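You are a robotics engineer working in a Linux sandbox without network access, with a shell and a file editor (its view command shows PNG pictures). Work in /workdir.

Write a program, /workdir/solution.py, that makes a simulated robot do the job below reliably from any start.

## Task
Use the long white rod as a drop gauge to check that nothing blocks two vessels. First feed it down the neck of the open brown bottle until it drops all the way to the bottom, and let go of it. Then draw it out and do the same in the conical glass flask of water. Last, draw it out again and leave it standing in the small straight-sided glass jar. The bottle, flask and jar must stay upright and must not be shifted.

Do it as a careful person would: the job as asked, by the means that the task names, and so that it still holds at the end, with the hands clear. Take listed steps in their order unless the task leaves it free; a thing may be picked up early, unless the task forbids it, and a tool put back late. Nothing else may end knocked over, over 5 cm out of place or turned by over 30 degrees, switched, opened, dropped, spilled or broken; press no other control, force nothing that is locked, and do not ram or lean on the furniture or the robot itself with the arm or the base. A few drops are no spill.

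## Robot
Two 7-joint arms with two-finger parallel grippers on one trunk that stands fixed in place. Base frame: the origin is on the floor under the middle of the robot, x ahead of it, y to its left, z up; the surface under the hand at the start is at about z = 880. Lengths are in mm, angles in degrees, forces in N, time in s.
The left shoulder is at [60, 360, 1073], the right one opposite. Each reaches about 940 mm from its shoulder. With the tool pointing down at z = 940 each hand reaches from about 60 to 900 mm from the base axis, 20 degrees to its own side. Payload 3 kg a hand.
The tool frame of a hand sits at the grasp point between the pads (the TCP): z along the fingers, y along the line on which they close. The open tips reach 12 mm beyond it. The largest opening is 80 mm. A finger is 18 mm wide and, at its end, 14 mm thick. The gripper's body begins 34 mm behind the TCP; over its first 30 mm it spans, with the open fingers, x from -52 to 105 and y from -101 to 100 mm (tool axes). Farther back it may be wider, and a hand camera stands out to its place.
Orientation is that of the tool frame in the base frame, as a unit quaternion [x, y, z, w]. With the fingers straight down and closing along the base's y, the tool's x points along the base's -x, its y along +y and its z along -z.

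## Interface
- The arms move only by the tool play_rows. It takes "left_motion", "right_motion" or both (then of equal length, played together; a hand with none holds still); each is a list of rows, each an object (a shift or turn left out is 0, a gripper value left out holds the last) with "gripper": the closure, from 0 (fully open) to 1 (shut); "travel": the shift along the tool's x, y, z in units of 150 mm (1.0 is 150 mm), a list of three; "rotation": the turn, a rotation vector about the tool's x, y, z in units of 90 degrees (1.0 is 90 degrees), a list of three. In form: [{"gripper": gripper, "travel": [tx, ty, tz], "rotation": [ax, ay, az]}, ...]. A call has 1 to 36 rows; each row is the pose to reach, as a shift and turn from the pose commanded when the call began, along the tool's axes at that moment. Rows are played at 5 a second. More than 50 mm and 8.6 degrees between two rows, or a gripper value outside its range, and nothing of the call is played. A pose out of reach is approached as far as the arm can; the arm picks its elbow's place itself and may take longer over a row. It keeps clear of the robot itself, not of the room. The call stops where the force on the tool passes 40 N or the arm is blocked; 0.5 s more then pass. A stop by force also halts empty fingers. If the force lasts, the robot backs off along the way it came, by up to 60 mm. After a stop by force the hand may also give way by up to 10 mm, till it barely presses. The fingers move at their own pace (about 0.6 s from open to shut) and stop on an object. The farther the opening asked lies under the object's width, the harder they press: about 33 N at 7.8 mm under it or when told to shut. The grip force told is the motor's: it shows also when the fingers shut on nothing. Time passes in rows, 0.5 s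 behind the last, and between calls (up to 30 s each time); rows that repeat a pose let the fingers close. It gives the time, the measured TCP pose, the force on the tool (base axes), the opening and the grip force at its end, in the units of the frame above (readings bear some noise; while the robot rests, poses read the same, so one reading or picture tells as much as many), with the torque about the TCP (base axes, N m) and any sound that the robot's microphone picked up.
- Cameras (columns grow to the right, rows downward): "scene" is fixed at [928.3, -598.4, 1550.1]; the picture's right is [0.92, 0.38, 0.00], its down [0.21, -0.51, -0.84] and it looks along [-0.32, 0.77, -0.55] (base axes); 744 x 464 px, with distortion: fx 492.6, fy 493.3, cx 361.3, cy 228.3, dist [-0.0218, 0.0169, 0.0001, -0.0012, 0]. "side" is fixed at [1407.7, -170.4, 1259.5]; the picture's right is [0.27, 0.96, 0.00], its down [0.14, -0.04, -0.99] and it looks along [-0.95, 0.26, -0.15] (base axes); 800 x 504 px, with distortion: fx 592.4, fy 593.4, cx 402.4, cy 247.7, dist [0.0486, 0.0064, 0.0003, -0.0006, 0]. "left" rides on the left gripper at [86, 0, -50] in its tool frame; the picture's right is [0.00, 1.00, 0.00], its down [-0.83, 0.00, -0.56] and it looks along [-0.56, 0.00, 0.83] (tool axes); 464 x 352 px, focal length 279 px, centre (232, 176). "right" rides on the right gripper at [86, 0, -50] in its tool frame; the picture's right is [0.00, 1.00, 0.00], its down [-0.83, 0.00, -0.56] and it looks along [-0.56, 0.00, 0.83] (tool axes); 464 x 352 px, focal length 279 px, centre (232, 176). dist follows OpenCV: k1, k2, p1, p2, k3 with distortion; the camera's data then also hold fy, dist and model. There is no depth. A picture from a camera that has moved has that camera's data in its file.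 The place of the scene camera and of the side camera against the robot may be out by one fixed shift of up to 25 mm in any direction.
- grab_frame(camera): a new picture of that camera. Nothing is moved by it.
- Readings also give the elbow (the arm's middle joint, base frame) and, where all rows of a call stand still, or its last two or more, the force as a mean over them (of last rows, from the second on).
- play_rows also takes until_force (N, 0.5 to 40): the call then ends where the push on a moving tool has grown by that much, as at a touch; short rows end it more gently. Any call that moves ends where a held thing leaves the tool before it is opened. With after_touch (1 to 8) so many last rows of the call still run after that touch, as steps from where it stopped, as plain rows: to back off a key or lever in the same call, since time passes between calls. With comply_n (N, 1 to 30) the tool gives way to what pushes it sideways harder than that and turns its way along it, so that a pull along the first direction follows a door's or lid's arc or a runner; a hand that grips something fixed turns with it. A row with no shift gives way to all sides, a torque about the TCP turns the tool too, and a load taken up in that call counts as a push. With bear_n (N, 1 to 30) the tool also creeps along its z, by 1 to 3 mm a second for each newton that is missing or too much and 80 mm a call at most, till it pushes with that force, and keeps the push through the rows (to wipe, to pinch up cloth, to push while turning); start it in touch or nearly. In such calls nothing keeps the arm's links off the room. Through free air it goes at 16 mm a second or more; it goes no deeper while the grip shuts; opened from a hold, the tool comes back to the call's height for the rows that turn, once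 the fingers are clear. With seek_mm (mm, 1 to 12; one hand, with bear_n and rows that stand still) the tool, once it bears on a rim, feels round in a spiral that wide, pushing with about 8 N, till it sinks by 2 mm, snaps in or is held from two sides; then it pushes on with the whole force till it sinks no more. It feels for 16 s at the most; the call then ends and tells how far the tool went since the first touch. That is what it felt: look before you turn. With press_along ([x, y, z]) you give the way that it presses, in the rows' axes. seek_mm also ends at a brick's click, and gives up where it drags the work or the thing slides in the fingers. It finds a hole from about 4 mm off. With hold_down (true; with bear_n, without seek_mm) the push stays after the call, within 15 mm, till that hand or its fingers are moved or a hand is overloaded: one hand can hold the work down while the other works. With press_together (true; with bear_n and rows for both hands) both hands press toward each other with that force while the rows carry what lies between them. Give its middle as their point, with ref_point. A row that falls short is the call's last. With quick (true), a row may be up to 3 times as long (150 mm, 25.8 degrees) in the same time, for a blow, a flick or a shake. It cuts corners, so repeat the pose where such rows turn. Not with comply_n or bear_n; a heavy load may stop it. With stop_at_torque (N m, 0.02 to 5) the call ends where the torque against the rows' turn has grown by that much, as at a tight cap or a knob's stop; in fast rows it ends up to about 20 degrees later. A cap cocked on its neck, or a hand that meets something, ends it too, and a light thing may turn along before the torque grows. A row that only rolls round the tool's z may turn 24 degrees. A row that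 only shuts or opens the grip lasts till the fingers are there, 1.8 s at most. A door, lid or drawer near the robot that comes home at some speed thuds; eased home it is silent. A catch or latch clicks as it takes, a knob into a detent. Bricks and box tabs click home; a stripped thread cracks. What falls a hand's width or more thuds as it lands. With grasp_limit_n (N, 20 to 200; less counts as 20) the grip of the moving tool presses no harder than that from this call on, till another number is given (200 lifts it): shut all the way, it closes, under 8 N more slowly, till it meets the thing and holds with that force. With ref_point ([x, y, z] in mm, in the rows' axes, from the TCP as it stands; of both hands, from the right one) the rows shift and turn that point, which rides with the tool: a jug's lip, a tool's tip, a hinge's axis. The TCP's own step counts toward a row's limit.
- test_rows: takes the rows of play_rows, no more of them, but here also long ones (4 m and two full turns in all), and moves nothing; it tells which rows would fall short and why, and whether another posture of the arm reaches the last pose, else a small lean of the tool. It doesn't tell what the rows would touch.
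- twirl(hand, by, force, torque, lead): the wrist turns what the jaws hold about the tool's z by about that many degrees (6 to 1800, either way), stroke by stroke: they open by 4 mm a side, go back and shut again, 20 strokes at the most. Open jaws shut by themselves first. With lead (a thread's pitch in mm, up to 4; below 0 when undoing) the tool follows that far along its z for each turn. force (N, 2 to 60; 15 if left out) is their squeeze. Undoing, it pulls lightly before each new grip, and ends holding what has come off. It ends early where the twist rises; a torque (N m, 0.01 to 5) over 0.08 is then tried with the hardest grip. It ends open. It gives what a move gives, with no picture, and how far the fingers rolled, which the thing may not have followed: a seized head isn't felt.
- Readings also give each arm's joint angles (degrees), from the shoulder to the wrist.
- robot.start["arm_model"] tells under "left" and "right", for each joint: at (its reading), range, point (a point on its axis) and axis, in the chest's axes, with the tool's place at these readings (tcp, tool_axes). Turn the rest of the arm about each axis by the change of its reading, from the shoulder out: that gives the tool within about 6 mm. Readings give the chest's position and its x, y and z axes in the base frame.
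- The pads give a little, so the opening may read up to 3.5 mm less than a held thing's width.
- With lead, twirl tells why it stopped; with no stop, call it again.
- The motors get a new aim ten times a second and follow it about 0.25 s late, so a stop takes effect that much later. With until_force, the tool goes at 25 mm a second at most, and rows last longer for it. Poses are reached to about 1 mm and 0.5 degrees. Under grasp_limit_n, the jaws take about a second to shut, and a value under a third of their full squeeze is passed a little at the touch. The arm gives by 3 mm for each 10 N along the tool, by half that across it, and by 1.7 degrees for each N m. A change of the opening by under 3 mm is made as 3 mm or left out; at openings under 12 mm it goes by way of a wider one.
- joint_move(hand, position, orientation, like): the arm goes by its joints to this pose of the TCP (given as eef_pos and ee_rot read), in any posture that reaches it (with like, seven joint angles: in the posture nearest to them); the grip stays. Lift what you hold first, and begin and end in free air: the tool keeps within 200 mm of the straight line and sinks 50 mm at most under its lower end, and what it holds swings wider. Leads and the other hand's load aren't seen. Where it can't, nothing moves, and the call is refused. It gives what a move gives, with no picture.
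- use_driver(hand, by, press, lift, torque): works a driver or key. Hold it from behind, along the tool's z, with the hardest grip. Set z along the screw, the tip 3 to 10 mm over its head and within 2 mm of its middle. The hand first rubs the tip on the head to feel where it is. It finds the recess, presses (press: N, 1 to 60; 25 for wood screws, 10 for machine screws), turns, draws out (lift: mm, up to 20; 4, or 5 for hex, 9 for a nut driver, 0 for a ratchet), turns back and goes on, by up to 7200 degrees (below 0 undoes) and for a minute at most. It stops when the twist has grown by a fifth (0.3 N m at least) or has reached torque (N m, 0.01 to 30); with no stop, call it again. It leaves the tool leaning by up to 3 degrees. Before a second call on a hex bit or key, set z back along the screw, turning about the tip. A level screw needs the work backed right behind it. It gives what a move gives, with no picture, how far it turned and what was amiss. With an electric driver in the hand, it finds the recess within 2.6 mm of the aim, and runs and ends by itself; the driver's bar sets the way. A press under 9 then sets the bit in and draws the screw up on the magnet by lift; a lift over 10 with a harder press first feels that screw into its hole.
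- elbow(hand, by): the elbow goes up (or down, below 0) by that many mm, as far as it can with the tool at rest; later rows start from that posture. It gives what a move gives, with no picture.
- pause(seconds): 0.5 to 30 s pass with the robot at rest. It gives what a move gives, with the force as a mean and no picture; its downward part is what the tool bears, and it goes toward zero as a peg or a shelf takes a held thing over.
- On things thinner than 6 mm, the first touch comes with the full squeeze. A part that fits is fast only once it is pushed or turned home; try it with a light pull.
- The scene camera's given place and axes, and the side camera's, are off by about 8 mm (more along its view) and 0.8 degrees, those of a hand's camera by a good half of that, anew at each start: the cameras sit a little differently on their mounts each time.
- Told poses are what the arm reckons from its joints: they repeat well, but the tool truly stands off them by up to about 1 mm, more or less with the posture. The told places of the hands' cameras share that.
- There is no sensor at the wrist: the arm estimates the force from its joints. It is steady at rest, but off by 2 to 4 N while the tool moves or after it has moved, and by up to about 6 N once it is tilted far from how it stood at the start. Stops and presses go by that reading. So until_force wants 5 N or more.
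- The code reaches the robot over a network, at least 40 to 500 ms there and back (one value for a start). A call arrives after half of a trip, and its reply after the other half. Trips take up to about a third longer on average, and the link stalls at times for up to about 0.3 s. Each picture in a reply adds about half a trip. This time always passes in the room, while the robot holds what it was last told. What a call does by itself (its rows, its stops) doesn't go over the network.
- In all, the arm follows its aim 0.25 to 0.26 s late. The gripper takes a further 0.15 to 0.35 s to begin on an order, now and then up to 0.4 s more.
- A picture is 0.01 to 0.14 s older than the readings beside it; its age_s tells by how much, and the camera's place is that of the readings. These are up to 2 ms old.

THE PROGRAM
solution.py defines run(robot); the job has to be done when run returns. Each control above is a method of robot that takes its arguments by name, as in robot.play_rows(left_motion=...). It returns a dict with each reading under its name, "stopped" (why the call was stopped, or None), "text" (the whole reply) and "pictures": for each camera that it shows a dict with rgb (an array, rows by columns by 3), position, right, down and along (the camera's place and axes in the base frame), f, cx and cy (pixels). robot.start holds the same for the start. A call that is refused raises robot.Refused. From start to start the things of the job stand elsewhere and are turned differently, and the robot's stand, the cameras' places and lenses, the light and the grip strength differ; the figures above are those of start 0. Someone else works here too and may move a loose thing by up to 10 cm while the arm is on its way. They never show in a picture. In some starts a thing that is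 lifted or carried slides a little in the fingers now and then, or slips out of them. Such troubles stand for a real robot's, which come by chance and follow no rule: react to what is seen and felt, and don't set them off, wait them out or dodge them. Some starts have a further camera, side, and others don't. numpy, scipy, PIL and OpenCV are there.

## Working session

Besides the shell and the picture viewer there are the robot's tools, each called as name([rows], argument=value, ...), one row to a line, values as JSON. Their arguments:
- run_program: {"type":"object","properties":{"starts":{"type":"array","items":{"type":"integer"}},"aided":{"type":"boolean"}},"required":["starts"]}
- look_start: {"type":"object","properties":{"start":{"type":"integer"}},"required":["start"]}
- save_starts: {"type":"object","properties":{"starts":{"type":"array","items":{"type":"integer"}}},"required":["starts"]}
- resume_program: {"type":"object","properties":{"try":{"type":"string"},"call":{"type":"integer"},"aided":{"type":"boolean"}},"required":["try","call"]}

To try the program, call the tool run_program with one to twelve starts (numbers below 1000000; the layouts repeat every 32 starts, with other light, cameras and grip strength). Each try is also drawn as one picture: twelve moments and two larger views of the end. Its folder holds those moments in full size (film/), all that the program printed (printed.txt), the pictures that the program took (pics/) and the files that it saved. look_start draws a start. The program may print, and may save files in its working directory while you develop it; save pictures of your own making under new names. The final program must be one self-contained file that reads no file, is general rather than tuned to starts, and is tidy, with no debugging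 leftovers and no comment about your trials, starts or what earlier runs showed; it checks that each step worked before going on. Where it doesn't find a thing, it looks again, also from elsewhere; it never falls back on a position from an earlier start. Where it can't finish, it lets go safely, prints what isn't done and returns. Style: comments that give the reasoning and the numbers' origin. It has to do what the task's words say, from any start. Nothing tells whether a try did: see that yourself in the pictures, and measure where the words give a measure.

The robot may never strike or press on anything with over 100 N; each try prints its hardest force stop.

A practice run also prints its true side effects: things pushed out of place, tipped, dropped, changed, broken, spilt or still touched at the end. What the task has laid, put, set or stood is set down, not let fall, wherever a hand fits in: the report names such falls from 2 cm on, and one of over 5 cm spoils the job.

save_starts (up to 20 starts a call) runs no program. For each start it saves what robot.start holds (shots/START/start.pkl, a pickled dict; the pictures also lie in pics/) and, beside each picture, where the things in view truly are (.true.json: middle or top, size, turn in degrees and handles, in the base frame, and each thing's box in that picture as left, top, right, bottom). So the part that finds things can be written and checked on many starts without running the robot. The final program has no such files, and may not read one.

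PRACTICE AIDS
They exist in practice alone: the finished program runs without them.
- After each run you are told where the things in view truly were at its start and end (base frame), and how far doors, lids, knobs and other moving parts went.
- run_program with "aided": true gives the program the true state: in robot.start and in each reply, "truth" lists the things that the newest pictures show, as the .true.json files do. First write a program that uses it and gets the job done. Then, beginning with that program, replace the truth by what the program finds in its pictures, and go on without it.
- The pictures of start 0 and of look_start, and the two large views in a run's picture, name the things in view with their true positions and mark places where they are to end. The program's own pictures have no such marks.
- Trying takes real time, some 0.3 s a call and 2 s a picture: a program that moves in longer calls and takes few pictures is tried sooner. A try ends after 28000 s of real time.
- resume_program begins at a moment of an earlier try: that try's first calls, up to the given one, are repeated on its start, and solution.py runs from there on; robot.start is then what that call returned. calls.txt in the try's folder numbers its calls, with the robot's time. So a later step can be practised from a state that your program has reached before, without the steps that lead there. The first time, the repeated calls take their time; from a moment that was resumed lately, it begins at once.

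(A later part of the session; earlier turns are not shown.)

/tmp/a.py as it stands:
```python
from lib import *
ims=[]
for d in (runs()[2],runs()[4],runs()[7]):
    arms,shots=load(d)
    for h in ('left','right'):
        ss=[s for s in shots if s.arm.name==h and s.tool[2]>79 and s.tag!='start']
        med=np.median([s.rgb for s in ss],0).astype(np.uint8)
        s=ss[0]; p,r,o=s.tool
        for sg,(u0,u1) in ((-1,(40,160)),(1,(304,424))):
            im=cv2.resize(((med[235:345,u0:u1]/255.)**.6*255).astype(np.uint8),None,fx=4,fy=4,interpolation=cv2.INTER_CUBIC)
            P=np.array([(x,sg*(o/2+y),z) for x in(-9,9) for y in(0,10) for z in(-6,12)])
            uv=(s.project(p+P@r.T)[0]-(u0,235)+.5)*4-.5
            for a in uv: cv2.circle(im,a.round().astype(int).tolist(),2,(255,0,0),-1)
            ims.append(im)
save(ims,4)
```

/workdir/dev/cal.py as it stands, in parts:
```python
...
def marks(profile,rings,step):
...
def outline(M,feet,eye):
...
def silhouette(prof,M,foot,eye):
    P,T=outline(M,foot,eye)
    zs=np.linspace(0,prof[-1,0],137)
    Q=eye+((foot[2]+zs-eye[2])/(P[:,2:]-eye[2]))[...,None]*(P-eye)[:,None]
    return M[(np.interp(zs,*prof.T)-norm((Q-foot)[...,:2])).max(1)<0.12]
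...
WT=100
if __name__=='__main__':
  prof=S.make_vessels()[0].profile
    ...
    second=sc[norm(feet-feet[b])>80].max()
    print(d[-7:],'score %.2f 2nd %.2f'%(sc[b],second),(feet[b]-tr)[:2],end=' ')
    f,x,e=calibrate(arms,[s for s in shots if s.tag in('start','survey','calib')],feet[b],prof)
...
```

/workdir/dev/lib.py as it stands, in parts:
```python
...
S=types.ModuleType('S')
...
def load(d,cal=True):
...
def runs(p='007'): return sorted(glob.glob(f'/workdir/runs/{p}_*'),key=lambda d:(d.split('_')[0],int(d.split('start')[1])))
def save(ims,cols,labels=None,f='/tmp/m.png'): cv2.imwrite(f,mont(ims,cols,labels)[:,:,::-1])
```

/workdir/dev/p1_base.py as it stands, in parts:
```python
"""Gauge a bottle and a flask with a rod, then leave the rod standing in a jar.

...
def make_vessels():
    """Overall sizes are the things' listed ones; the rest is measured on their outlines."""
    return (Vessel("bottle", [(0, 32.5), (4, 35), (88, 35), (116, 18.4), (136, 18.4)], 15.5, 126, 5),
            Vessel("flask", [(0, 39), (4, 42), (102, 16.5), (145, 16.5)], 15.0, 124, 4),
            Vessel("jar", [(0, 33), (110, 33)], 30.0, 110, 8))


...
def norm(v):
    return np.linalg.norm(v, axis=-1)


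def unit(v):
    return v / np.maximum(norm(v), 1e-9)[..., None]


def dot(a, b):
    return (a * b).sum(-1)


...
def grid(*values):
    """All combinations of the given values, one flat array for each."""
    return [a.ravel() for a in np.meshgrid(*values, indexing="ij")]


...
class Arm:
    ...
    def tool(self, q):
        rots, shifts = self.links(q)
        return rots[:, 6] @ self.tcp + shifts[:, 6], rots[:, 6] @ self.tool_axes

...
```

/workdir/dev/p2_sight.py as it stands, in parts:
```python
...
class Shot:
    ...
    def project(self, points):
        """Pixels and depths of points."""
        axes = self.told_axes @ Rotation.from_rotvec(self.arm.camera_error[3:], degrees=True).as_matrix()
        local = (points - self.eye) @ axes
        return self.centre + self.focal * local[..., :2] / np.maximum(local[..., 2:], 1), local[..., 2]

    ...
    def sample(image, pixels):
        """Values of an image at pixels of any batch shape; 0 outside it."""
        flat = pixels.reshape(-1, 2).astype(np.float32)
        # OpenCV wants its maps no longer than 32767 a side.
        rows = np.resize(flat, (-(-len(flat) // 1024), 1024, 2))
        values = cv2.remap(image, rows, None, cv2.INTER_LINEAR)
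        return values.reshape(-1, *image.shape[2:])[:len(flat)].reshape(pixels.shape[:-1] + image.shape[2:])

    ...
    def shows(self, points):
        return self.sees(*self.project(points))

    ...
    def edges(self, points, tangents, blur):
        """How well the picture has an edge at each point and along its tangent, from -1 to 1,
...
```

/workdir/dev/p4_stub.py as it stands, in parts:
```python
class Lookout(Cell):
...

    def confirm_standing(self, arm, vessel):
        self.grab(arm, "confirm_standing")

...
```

View /tmp/m.png

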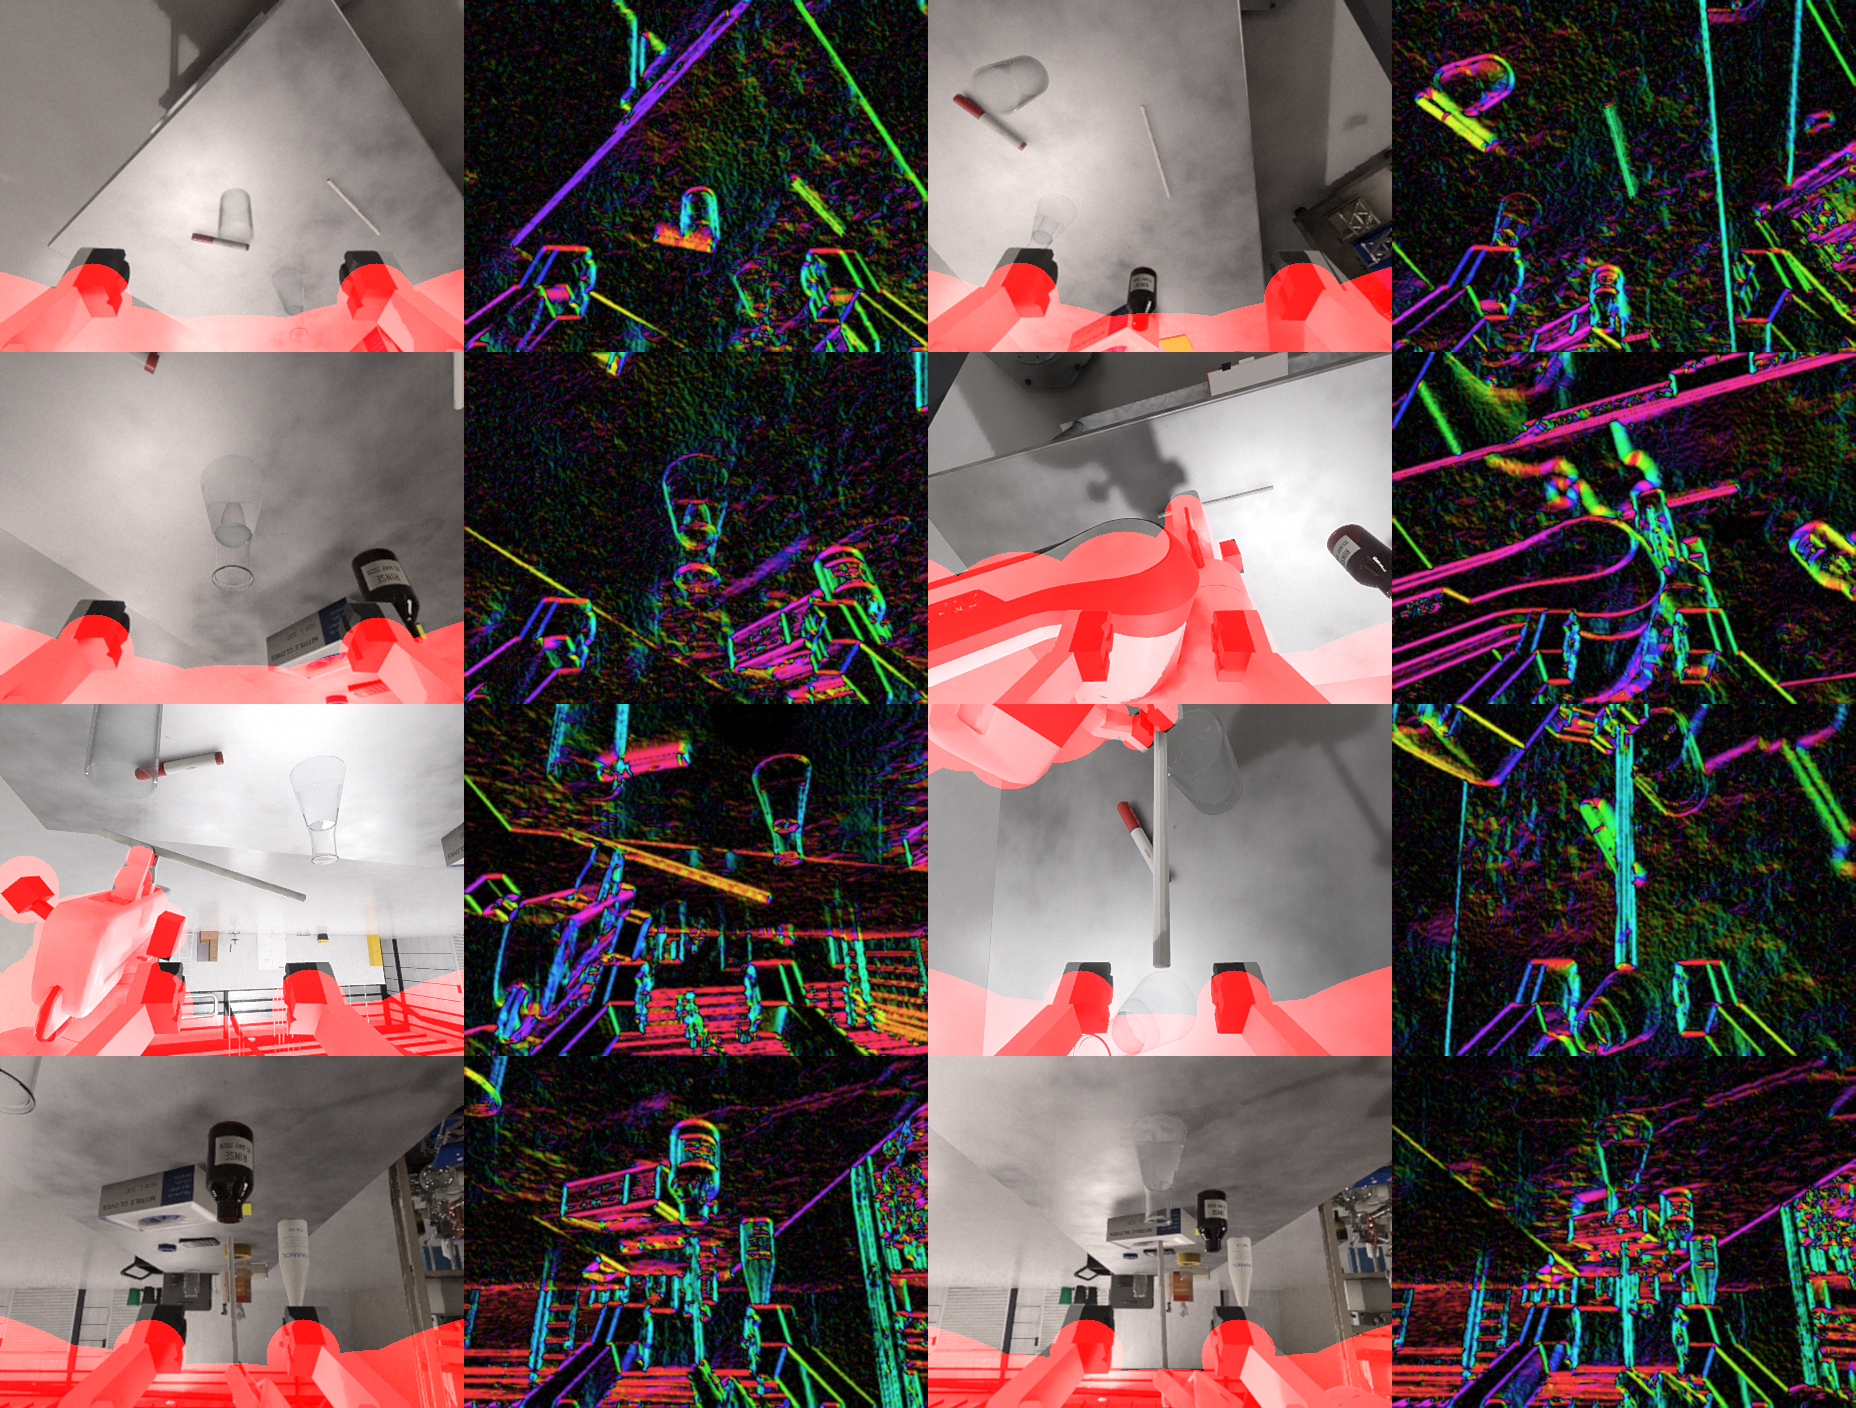

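```bash
cd /workdir/dev && python3 - < /tmp/a.py
```

```text
(no output)
```

View /tmp/m.png

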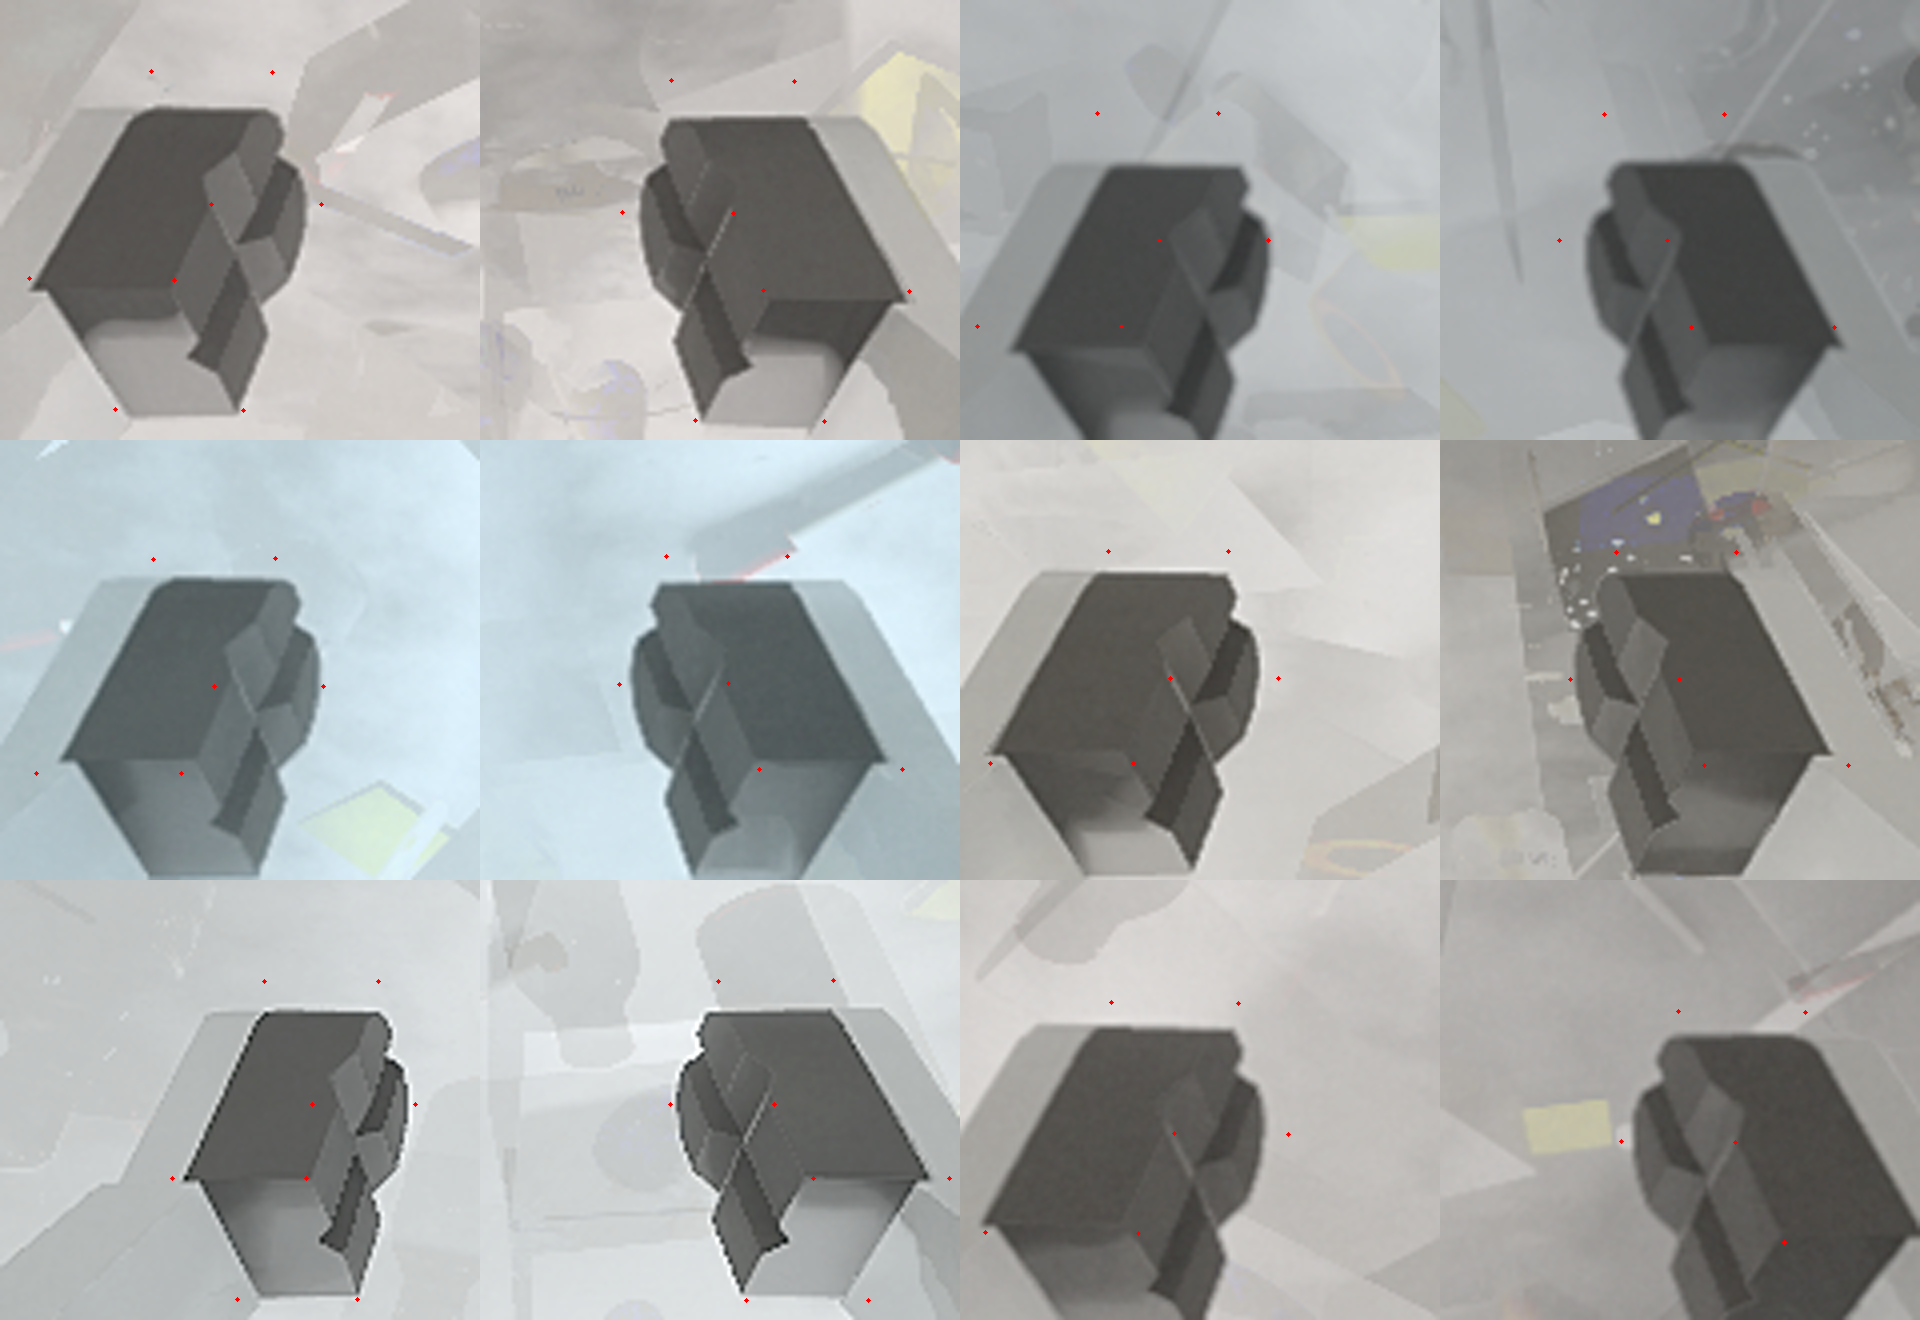

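```bash
cd /workdir/dev && cat > cal2.py <<'E'
from cal import *
GAMMA=2.2
def lin(g): return cv2.GaussianBlur(((g/255)**GAMMA).astype(np.float32),(0,0),.7)
def dark_edges(s,img,P,T,inside,rg):
    uv,d=s.project(P); n=unit(s.project(P+T)[0]-uv)[:,::-1]*(-1,1)
    n*=np.sign(dot(n,uv-s.project(inside)[0]))[:,None]
    offs=np.arange(-rg,rg+.01,.1); line=uv[:,None]+offs[:,None]*n[:,None]
    a,b=s.sample(img,line+.7*n[:,None]),s.sample(img,line-.7*n[:,None])
    G=a-b; k=(G/(a+b+.05)).argmax(1)
    G=G*(np.abs(offs-offs[k][:,None])<2)
    W=np.maximum(0,G-.7*G.max(1,keepdims=True))+1e-9
    off=(W@offs)/W.sum(1)
    ok=(G.max(1)>.02)&(np.abs(off)<rg-.3)
    return uv+n*off[:,None],n,ok
def pad(c,o):
    x,zt,yo=c
    P=[];T=[];I=[]
    for sg in(-1,1):
        for y in np.linspace(2,7,6): P.append((x,sg*(o/2+y),zt)); T.append((0,1,0)); I.append((x,sg*(o/2+5),2))
        for z in np.linspace(-4,7,6): P.append((x,sg*(o/2+yo),z)); T.append((0,0,1)); I.append((x,sg*(o/2+5),2))
    return map(np.array,(P,T,I))
def calibrate2(arms,shots,foot,prof,c,fixed=None,ranges=(10,6,3,2),wf=100):
    M0=marks(prof,[(z,r,-180,180) for z,r in prof],4)
    x=np.zeros(16); sg=np.r_[[3,3,6,.35,.35,.35]*2,20,20,.3,.3]
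    if fixed is not None: sg[12:14]=fixed
    def put(x):
        for a,m in zip(arms.values(),x[:12].reshape(2,6)): a.camera_error=m
        return foot+[x[12],x[13],0]
    for s in shots: s.lin=lin(s.grey)
    for rg in ranges:
        f=put(x); obs=[]
        for s in shots:
            if not s.shows(f+70*Z): continue
            M=silhouette(prof,M0,f,s.eye); P,T=outline(M,f,s.eye)
            uv,n,ok=dark_edges(s,s.lin,P,T,f+M[:,:1]*Z,rg); ok&=s.shows(P)
            if ok.sum()>15: obs.append((s,P[ok]-f,1,uv[ok],n[ok],WT))
        for a in arms.values():
            ss=[s for s in shots if s.arm is a and s.tool[2]>79]; s=ss[0]; p,r,o=s.tool
            P,T,I=pad(c,o); P=p+P@r.T
            uv,n,ok=dark_edges(s,np.median([t.lin for t in ss],0),P,T@r.T,p+I@r.T,2.5*rg)
            if ok.any(): obs.append((s,P[ok],0,uv[ok],n[ok],wf))
        def errs(x):
            f=put(x); return [dot(s.project(P+k*f)[0]-uv,n)-x[14+(s.arm.name=='right')] for s,P,k,uv,n,w in obs]
        def res(x):
            return np.concatenate([np.arcsinh(e/(rg/4))*(rg/4)*np.sqrt(o[5]/len(e)) for e,o in zip(errs(x),obs)]+[x/sg])
        sol=least_squares(res,x,x_scale=sg,max_nfev=15); x=sol.x
    return put(x),x,errs(x),sol.cost
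if __name__=='__main__':
  prof=S.make_vessels()[0].profile
  data=[load(d,False) for d in runs()]
  for c in [(9,10,9.6),(9,9.7,9.6),(9,10.3,9.6),(9,10,9.3),(9,10,9.9),(8.5,10,9.6),(9.5,10,9.6)]:
    tot=0; X=[]
    for arms,shots in data:
        tr=shots[0].feet[0]
        f,x,e,cost=calibrate2(arms,[s for s in shots if s.tag in('start','survey','calib')],tr,prof,c,fixed=.4)
        tot+=cost; X.append(x)
    X=np.array(X); print(c,round(tot,1),X[:,:12].reshape(-1,6).mean(0).round(2),X[:,:12].reshape(-1,6).std(0).round(2),X[:,14:].mean().round(2),X[:,14:].std().round(2))
E
export OMP_NUM_THREADS=1 OPENBLAS_NUM_THREADS=1; time python3 cal2.py
```

```text
(9, 10, 9.6) 853.0 [-0.33 -0.69  0.7  -0.1  -0.03 -0.08] [2.04 2.4  5.64 0.28 0.24 0.37] 0.35 0.06
(9, 9.7, 9.6) 849.9 [-0.32 -0.49  0.44 -0.07 -0.03 -0.08] [2.05 2.4  5.64 0.28 0.24 0.37] 0.34 0.07
(9, 10.3, 9.6) 861.3 [-0.33 -0.89  0.97 -0.12 -0.03 -0.08] [2.04 2.4  5.65 0.28 0.24 0.37] 0.36 0.06
(9, 10, 9.3) 851.3 [-0.34 -0.46  1.22 -0.07 -0.02 -0.08] [2.03 2.39 5.62 0.29 0.24 0.36] 0.37 0.06
(9, 10, 9.9) 881.6 [-0.32 -0.93  0.18 -0.13 -0.03 -0.08] [2.06 2.41 5.66 0.28 0.24 0.37] 0.33 0.07
(8.5, 10, 9.6) 837.6 [-0.34 -0.19  0.93 -0.04 -0.02 -0.08] [2.04 2.4  5.65 0.29 0.24 0.36] 0.35 0.07
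(9.5, 10, 9.6) 890.3 [-0.32 -1.2   0.48 -0.16 -0.03 -0.08] [2.04 2.4  5.64 0.28 0.24 0.37] 0.35 0.06
real	0m40.653s
user	0m38.051s
sys	0m1.828s
```

```bash
cd /workdir/dev && export OMP_NUM_THREADS=1 OPENBLAS_NUM_THREADS=1; python3 - <<'E'
from cal2 import *
prof=S.make_vessels()[0].profile
data=[load(d,False) for d in runs()]
def ev(c,prof):
    tot=0; X=[]
    for arms,shots in data:
        tr=shots[0].feet[0]
        f,x,e,cost=calibrate2(arms,[s for s in shots if s.tag in('start','survey','calib')],tr,prof,c,fixed=.4)
        tot+=cost; X.append(x)
    X=np.array(X); print(c,prof.ravel(),round(tot,1),X[:,:12].reshape(-1,6).mean(0).round(2),X[:,14:].mean().round(2),flush=True)
c=(8.5,10,9.5)
ev((8,10.3,9.6),prof); ev(c,prof)
for i,j,dv in [((1,2),1,-.5),((1,2),1,.3),((3,4),1,-.5),((3,4),1,.5),((0,),1,1),((0,),1,-1),((2,),0,-2),((2,),0,2),((3,),0,2),((3,),0,-2),((4,),0,-.7),((4,),0,.7)]:
    p=prof.copy(); p[list(i),j]+=dv; ev(c,p)
E
```

```text
(8, 10.3, 9.6) [  0.   32.5   4.   35.   88.   35.  116.   18.4 136.   18.4] 856.0 [-0.35  0.12  1.41  0.   -0.02 -0.08] 0.37
(8.5, 10, 9.5) [  0.   32.5   4.   35.   88.   35.  116.   18.4 136.   18.4] 842.6 [-0.34 -0.11  1.1  -0.03 -0.02 -0.08] 0.36
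(8.5, 10, 9.5) [  0.   32.5   4.   34.5  88.   34.5 116.   18.4 136.   18.4] 883.5 [-0.33 -0.21  1.06 -0.04 -0.03 -0.08] 0.16
(8.5, 10, 9.5) [  0.   32.5   4.   35.3  88.   35.3 116.   18.4 136.   18.4] 883.2 [-0.34 -0.04  1.12 -0.02 -0.02 -0.08] 0.48
(8.5, 10, 9.5) [  0.   32.5   4.   35.   88.   35.  116.   17.9 136.   17.9] 925.0 [-0.33 -0.12  1.08 -0.02 -0.02 -0.08] 0.3
(8.5, 10, 9.5) [  0.   32.5   4.   35.   88.   35.  116.   18.9 136.   18.9] 847.6 [-0.34 -0.1   1.12 -0.04 -0.02 -0.08] 0.42
(8.5, 10, 9.5) [  0.   33.5   4.   35.   88.   35.  116.   18.4 136.   18.4] 869.1 [-0.33 -0.05  1.1  -0.   -0.02 -0.08] 0.4
(8.5, 10, 9.5) [  0.   31.5   4.   35.   88.   35.  116.   18.4 136.   18.4] 846.1 [-0.34 -0.13  1.1  -0.04 -0.02 -0.08] 0.35
(8.5, 10, 9.5) [  0.   32.5   4.   35.   86.   35.  116.   18.4 136.   18.4] 900.4 [-0.34 -0.11  1.08 -0.01 -0.02 -0.08] 0.3
(8.5, 10, 9.5) [  0.   32.5   4.   35.   90.   35.  116.   18.4 136.   18.4] 911.2 [-0.34 -0.1   1.12 -0.04 -0.02 -0.08] 0.42
(8.5, 10, 9.5) [  0.   32.5   4.   35.   88.   35.  118.   18.4 136.   18.4] 849.8 [-0.34 -0.11  1.11 -0.03 -0.02 -0.08] 0.38
(8.5, 10, 9.5) [  0.   32.5   4.   35.   88.   35.  114.   18.4 136.   18.4] 859.7 [-0.34 -0.11  1.1  -0.02 -0.02 -0.08] 0.35
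(8.5, 10, 9.5) [  0.   32.5   4.   35.   88.   35.  116.   18.4 135.3  18.4] 879.6 [-0.34 -0.1   1.09 -0.01 -0.02 -0.08] 0.33
(8.5, 10, 9.5) [  0.   32.5   4.   35.   88.   35.  116.   18.4 136.7  18.4] 847.6 [-0.34 -0.11  1.11 -0.04 -0.02 -0.08] 0.39
```

```bash
cd /workdir/dev && sed -i 's/\[(0, 32.5), (4, 35), (88, 35), (116, 18.4), (136, 18.4)\]/[(0, 32), (4, 35), (88, 35), (116, 18.6), (136, 18.6)]/' p1_base.py; export OMP_NUM_THREADS=1 OPENBLAS_NUM_THREADS=1; python3 - <<'E'
from cal2 import *
prof=S.make_vessels()[0].profile
for d in runs():
    arms,shots=load(d,False); tr=shots[0].feet[0]; c=(8.5,10,9.6)
    f,x,e,cost=calibrate2(arms,[s for s in shots if s.tag in('start','survey','calib')],tr+[6,-7,0],prof,c)
    f1,x1,e1,cost=calibrate2(arms,[s for s in shots if s.tag in('start','survey')],tr+[6,-7,0],prof,c)
    print(d[-7:],(f-tr)[:2].round(1),(f1-tr)[:2].round(1),np.array([np.median(np.abs(a)) for a in e]).round(1))
    pickle.dump(dict(left=x[:6],right=x[6:12]),open(d+'/cal.pkl','wb'))
    f,x2,e,cost=calibrate2(arms,[s for s in shots if norm(s.feet[0]-tr)<1.5],tr,prof,c,fixed=.4)
    pickle.dump(dict(left=x2[:6],right=x2[6:12]),open(d+'/ref.pkl','wb'))
    print('     ',(x-x2)[:12].round(2),'\n     ',(x1-x2)[:12].round(2))
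E
```

```text
_start0 [ 0.4 -0.3] [ 0.2 -0.4] [0.2 0.1 0.2 0.3 0.3 0.4 0.4 0.3 0.2 0.1 0.1]
      [-0.12 -0.    0.07 -0.01  0.   -0.07 -0.12 -0.11  0.12 -0.07  0.02 -0.06] 
      [-0.05  0.1   0.04  0.05  0.   -0.02 -0.09 -0.    0.01  0.04  0.03 -0.02]
_start1 [-0.2 -0.1] [1.4 0.1] [0.1 0.1 0.3 0.3 0.1 0.3 0.3 0.7 0.3 0.1 0.1]
      [-0.1   0.09  0.03  0.03  0.02 -0.04 -0.14 -0.17  0.01 -0.09  0.07 -0.01] 
      [-0.2  -0.15  0.13 -0.12  0.04 -0.09  0.01  0.01 -0.17  0.08 -0.    0.03]
_start2 [-0.8 -0.6] [-1.9 -0.3] [0.1 0.1 0.2 0.1 0.2 0.5 0.4 0.4 0.3 0.7 0.5 0.2 0.1]
      [ 0.31  0.04  0.4  -0.03 -0.11 -0.06 -0.07 -0.06  0.13 -0.06 -0.02 -0.07] 
      [ 0.32  0.17  0.4   0.05 -0.06  0.02 -0.14  0.13 -0.06  0.12  0.04 -0.03]
_start3 [-0.4 -0.6] [ 0.7 -1.3] [0.2 0.1 0.2 0.1 0.2 0.2 0.2 0.2 0.5 0.2 0.2 0.2]
      [ 0.07  0.03  0.02  0.01 -0.03 -0.    0.02 -0.1   0.1  -0.01  0.05  0.1 ] 
      [ 0.2  -0.12  0.13 -0.09 -0.03  0.08  0.19 -0.14  0.07  0.    0.03  0.25]
_start5 [-0.5  0.1] [-1.4 -0.3] [0.1 0.2 0.2 0.2 0.2 0.3 0.3 0.2 0.1 0.3 0.2 0.2 0.1]
      [ 0.    0.01 -0.05  0.01 -0.    0.    0.63  0.42  0.84  0.07 -0.11  0.01] 
      [ 0.07  0.15 -0.    0.07 -0.08 -0.01  0.52  0.36  0.81  0.06 -0.03  0.04]
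_start6 [ 0.7 -0.2] [ 0.1 -0.2] [0.1 0.1 0.2 0.2 0.1 0.1 0.4 0.3 0.4 0.3 0.6 0.3 0.2 0.1]
      [ 0.03 -0.09  0.1  -0.05 -0.04 -0.01  0.37  0.11  0.69 -0.   -0.1  -0.05] 
      [-0.    0.03  0.11  0.02 -0.08 -0.06  0.36  0.16  0.74  0.04 -0.04  0.02]
_start8 [-0.2 -0.2] [-1.  -1.6] [0.2 0.1 0.2 0.2 0.2 0.4 0.2 0.2 0.5 0.6 0.7 0.4 0.3 0.2]
      [ 0.16  0.06  0.05  0.03 -0.08 -0.   -0.06 -0.14  0.09 -0.09 -0.06 -0.14] 
      [ 0.68  0.15  0.36  0.03 -0.27  0.08  0.21  0.13 -0.1   0.13 -0.16 -0.02]
_start9 [0.4 0.1] [-0.7  0.7] [0.2 0.1 0.2 0.1 0.2 0.1 0.2 0.3 0.2 0.2 0.1 0.3 0.1 0.1]
      [ 0.   -0.06  0.08 -0.02 -0.   -0.01 -0.07 -0.04  0.14 -0.04  0.04  0.02] 
      [-0.    0.14 -0.05  0.12 -0.04 -0.06 -0.28  0.02  0.13 -0.    0.13 -0.02]
start12 [ 1.2 -0.7] [ 0.5 -0.2] [0.2 0.2 0.1 0.2 0.2 0.2 0.2 0.3 0.3 0.3 0.2 0.1 0.1]
      [ 0.02  0.02  0.03  0.   -0.    0.   -0.05 -0.05 -0.01 -0.02  0.01 -0.  ] 
      [-0.07  0.06  0.02  0.02  0.05 -0.01 -0.25  0.12 -0.15  0.12  0.08 -0.06]
start15 [ 0.2 -0.8] [0.4 0.2] [0.1 0.1 0.2 0.2 0.1 0.3 0.1 0.4 0.2 0.4 0.3 0.1 0.1]
      [ 0.05  0.04 -0.06  0.03 -0.05 -0.02  0.73  0.43  1.05  0.02 -0.09  0.04] 
      [-0.23  0.11 -0.02  0.07  0.05 -0.09  0.48  0.26  1.13 -0.07  0.02  0.  ]
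start18 [0.4 1.1] [ 6. -7.] [0.2 0.1 0.2 0.1 0.5 0.3 0.1 0. ]
      [-0.59 -0.25  0.07 -0.16  0.12 -0.29 -0.06 -0.04 -0.08 -0.    0.05  0.01] 
      [-0.96 -1.19  0.39 -0.67  0.29 -0.31  0.31 -0.13 -0.12  0.02 -0.12  0.07]
start24 [-1.9 -0.2] [-2.5  0.8] [0.1 0.3 0.2 0.1 0.2 0.2 0.9 0.6 0.3 0.3 0.3 0.4 0.1 0.2]
      [ 0.21  0.19 -0.18  0.14 -0.07  0.03  0.69  0.81  1.35  0.18 -0.    0.04] 
      [ 0.03  0.29 -0.15  0.17  0.02  0.02  0.27  0.6   1.36  0.08  0.15 -0.05]
```

```bash
cd /workdir/dev && export OMP_NUM_THREADS=1 OPENBLAS_NUM_THREADS=1; python3 - <<'E'
from cal2 import *
zs=np.arange(-6,156,1.); rs=np.arange(8,50,.5)
zz,rr=S.grid(zs,rs)
out=[]
allshots=[]
for d in runs():
    if 'start12' in d: continue
    arms,shots=load(d); allshots+=shots
for vi in (1,2):
    acc=np.zeros((4,len(zz))); cnt=np.zeros((4,len(zz)))
    for s in allshots:
        f=s.feet[vi]; dist=norm(s.eye-f-70*Z)
        if dist>420 or dist<170 or not s.shows(f+70*Z) or s.tag in('standing','confirm_standing') and False: continue
        el=np.degrees(np.arcsin((s.eye[2]-950)/dist))
        if el<28: continue
        slope=np.where((vi==1)&(zz<102),-.26,0)
        for k,sets in enumerate(([(1,0),(-1,0)],[(0,a) for a in(-50,-25,0,25,50)],[(0,a) for a in(130,155,180,205,230)])):
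            for side,a in sets:
                M=np.c_[zz,rr,slope*abs(side),zz*0+side,zz*0+np.radians(a)]
                P,T=outline(M,f,s.eye); e,seen=s.edges(P,T,.5); acc[k]+=e; cnt[k]+=seen
    print(cnt.max(1))
    for k in range(3):
        A=(acc[k]/np.maximum(cnt[k],1)).reshape(len(zs),len(rs))
        im=cv2.applyColorMap(np.clip(A/.7*255,0,255).astype(np.uint8)[::-1],cv2.COLORMAP_TURBO)[...,::-1]
        im=cv2.resize(im,None,fx=4,fy=6,interpolation=cv2.INTER_NEAREST).copy()
        for z in range(0,151,10): y=int((155.5-z)*6); cv2.line(im,(0,y),(8,y),(255,255,255)); cv2.putText(im,str(z),(10,y+4),0,.4,(255,255,255))
        for r in range(10,50,5): x=int((r-7.75)*8); cv2.line(im,(x,0),(x,8),(255,255,255)); cv2.putText(im,str(r),(x-8,20),0,.4,(255,255,255))
        out.append(im)
        if k==0:
            print([(int(z),float(rs[A[i].argmax()]),round(float(A[i].max()),2)) for i,z in enumerate(zs) if z%10==0])
save(out,6)
E
```

```text
[145. 363. 364.   0.]
[(0, 43.0, 0.53), (10, 40.5, 0.55), (20, 38.0, 0.55), (30, 35.5, 0.52), (40, 33.5, 0.52), (50, 31.0, 0.56), (60, 28.0, 0.58), (70, 26.0, 0.6), (80, 24.0, 0.58), (90, 21.0, 0.66), (100, 18.5, 0.58), (110, 16.5, 0.59), (120, 16.5, 0.67), (130, 17.0, 0.64), (140, 18.5, 0.33), (150, 18.5, 0.12)]
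[125. 314. 315.   0.]
[(0, 32.5, 0.76), (10, 33.0, 0.82), (20, 33.0, 0.8), (30, 33.0, 0.8), (40, 33.0, 0.77), (50, 33.0, 0.74), (60, 33.0, 0.67), (70, 33.0, 0.67), (80, 30.0, 0.65), (90, 30.0, 0.63), (100, 33.0, 0.59), (110, 33.0, 0.55), (120, 30.0, 0.14), (130, 31.5, 0.07), (140, 36.0, 0.05), (150, 13.5, 0.02)]
```

View /tmp/m.png

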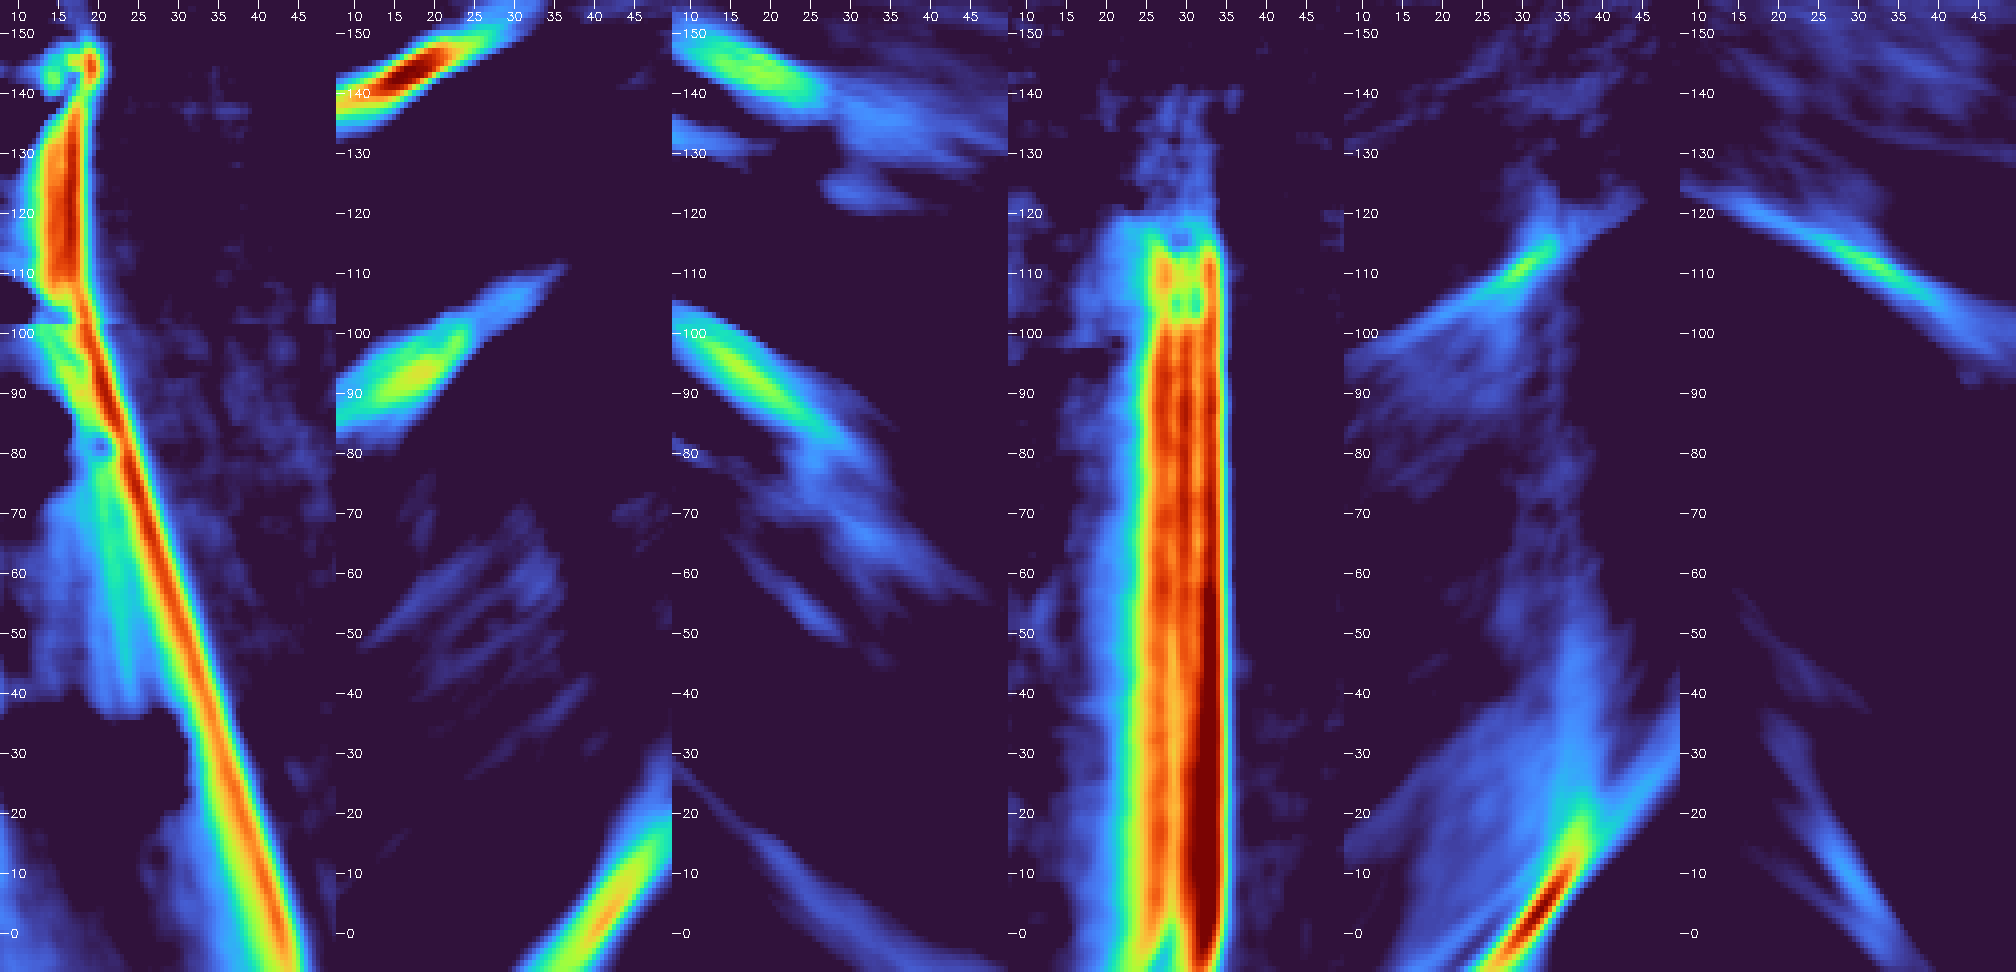

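```bash
cd /workdir/dev && export OMP_NUM_THREADS=1 OPENBLAS_NUM_THREADS=1; cat > gl.py <<'E'
from cal2 import *
PROF=[np.array(p,float) for p in([(0,32),(4,35),(88,35),(116,18.6),(136,18.6)],[(0,40),(4,42),(108,16.5),(145,16.5)],[(0,32),(4,33),(110,33)])]
RINGS=[[(1,33,-75,75),(136,18,-180,180)],[(3,41,-75,75),(93.5,18,-180,180),(143.5,17.3,-180,180)],[(3,32.5,-80,80),(110.5,31.5,-180,180)]]
def score(shots,M,feet,blur,c=1.0):
    tot=np.zeros(len(feet)); cnt=np.zeros(len(feet))
    for s in shots:
        k=np.flatnonzero(s.shows(feet+70*Z))
        if not len(k): continue
        e,seen=s.edges(*outline(M,feet[k],s.eye),blur)
        w=np.minimum(1,500/norm(feet[k]-s.eye))**2
        tot[k]+=w*e.mean(1); cnt[k]+=w*seen.mean(1)
    return tot/(cnt+c)
def loadcal(d):
    arms,shots=load(d)
    for h,m in pickle.load(open(d+'/cal.pkl','rb')).items(): arms[h].camera_error=m
    return arms,shots
if __name__=='__main__':
  xs,ys=np.arange(150,1100,5.),np.arange(-700,1000,5.)
  gx,gy=S.grid(xs,ys); feet=np.c_[gx,gy,gx*0+880]; ims=[]; lab=[]
  for d in runs():
    arms,shots=loadcal(d); t=time.time()
    sv=[s for s in shots if s.tag in('start','survey')]; tr=shots[0].feet
    print(d[-7:],end=' ')
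    for vi in(1,2):
        M=marks(PROF[vi],RINGS[vi],14)
        sc=score(sv,M,feet,1.5); sc2=np.where(norm(feet-tr[0])>60,sc,0)
        near=norm(feet-tr[vi])<15; b=np.where(near,sc,0).argmax(); far=np.where(norm(feet-tr[vi])>40,sc2,0); b2=far.argmax()
        far2=np.where(norm(feet-tr[3-vi])>40,far,0)
        print('| %.2f'%sc[b],(feet[b]-tr[vi])[:2],'2nd %.2f'%far[b2],feet[b2,:2],'3rd %.2f'%far2.max(),end=' ')
        ims.append(cv2.applyColorMap(np.clip(sc.reshape(len(xs),-1)/.4*255,0,255).astype(np.uint8)[::-1,::-1],cv2.COLORMAP_TURBO)[...,::-1].copy()); lab.append(d[-2:])
    print(len(M),'%.1fs'%(time.time()-t))
  save(ims,6,lab)
E
python3 gl.py
```

```text
_start0 | 0.27 [0. 0.] 2nd 0.17 [ 240. -405.] 3rd 0.17 | 0.41 [ 1. -2.] 2nd 0.15 [ 265. -220.] 3rd 0.15 34 2.7s
_start1 | 0.30 [ 0. -1.] 2nd 0.15 [ 285. -235.] 3rd 0.15 | 0.42 [0. 1.] 2nd 0.14 [ 160. -415.] 3rd 0.14 34 2.7s
_start2 | 0.35 [ 0. -1.] 2nd 0.17 [ 260. -375.] 3rd 0.17 | 0.41 [3. 1.] 2nd 0.15 [ 165. -400.] 3rd 0.15 34 2.6s
_start3 | 0.26 [-3.  1.] 2nd 0.14 [ 290. -380.] 3rd 0.14 | 0.42 [1. 0.] 2nd 0.14 [ 290. -295.] 3rd 0.14 34 2.6s
_start5 | 0.27 [-2.  1.] 2nd 0.17 [ 250. -290.] 3rd 0.17 | 0.41 [-2.  1.] 2nd 0.18 [ 300. -240.] 3rd 0.18 34 2.4s
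_start6 | 0.24 [2. 0.] 2nd 0.16 [820. -85.] 3rd 0.14 | 0.32 [ 4. -2.] 2nd 0.16 [ 300. -240.] 3rd 0.16 34 2.6s
_start8 | 0.24 [-2.  1.] 2nd 0.16 [ 325. -335.] 3rd 0.16 | 0.34 [1. 1.] 2nd 0.19 [970. 345.] 3rd 0.19 34 2.4s
_start9 | 0.23 [ 1. -1.] 2nd 0.17 [ 300. -380.] 3rd 0.17 | 0.40 [2. 3.] 2nd 0.14 [ 315. -290.] 3rd 0.14 34 2.4s
start12 | 0.29 [0. 0.] 2nd 0.18 [ 210. -430.] 3rd 0.18 | 0.43 [0. 1.] 2nd 0.14 [ 205. -415.] 3rd 0.14 34 2.6s
start15 | 0.23 [-5.  1.] 2nd 0.17 [ 285. -375.] 3rd 0.17 | 0.27 [-2. -5.] 2nd 0.15 [ 295. -205.] 3rd 0.15 34 2.6s
start18 | 0.12 [-2.  3.] 2nd 0.14 [155. 485.] 3rd 0.14 | 0.28 [2. 2.] 2nd 0.18 [165. 380.] 3rd 0.18 34 2.4s
start24 | 0.21 [-3. -2.] 2nd 0.15 [ 255. -365.] 3rd 0.15 | 0.28 [ 0. -4.] 2nd 0.13 [920. 295.] 3rd 0.13 34 2.1s
```

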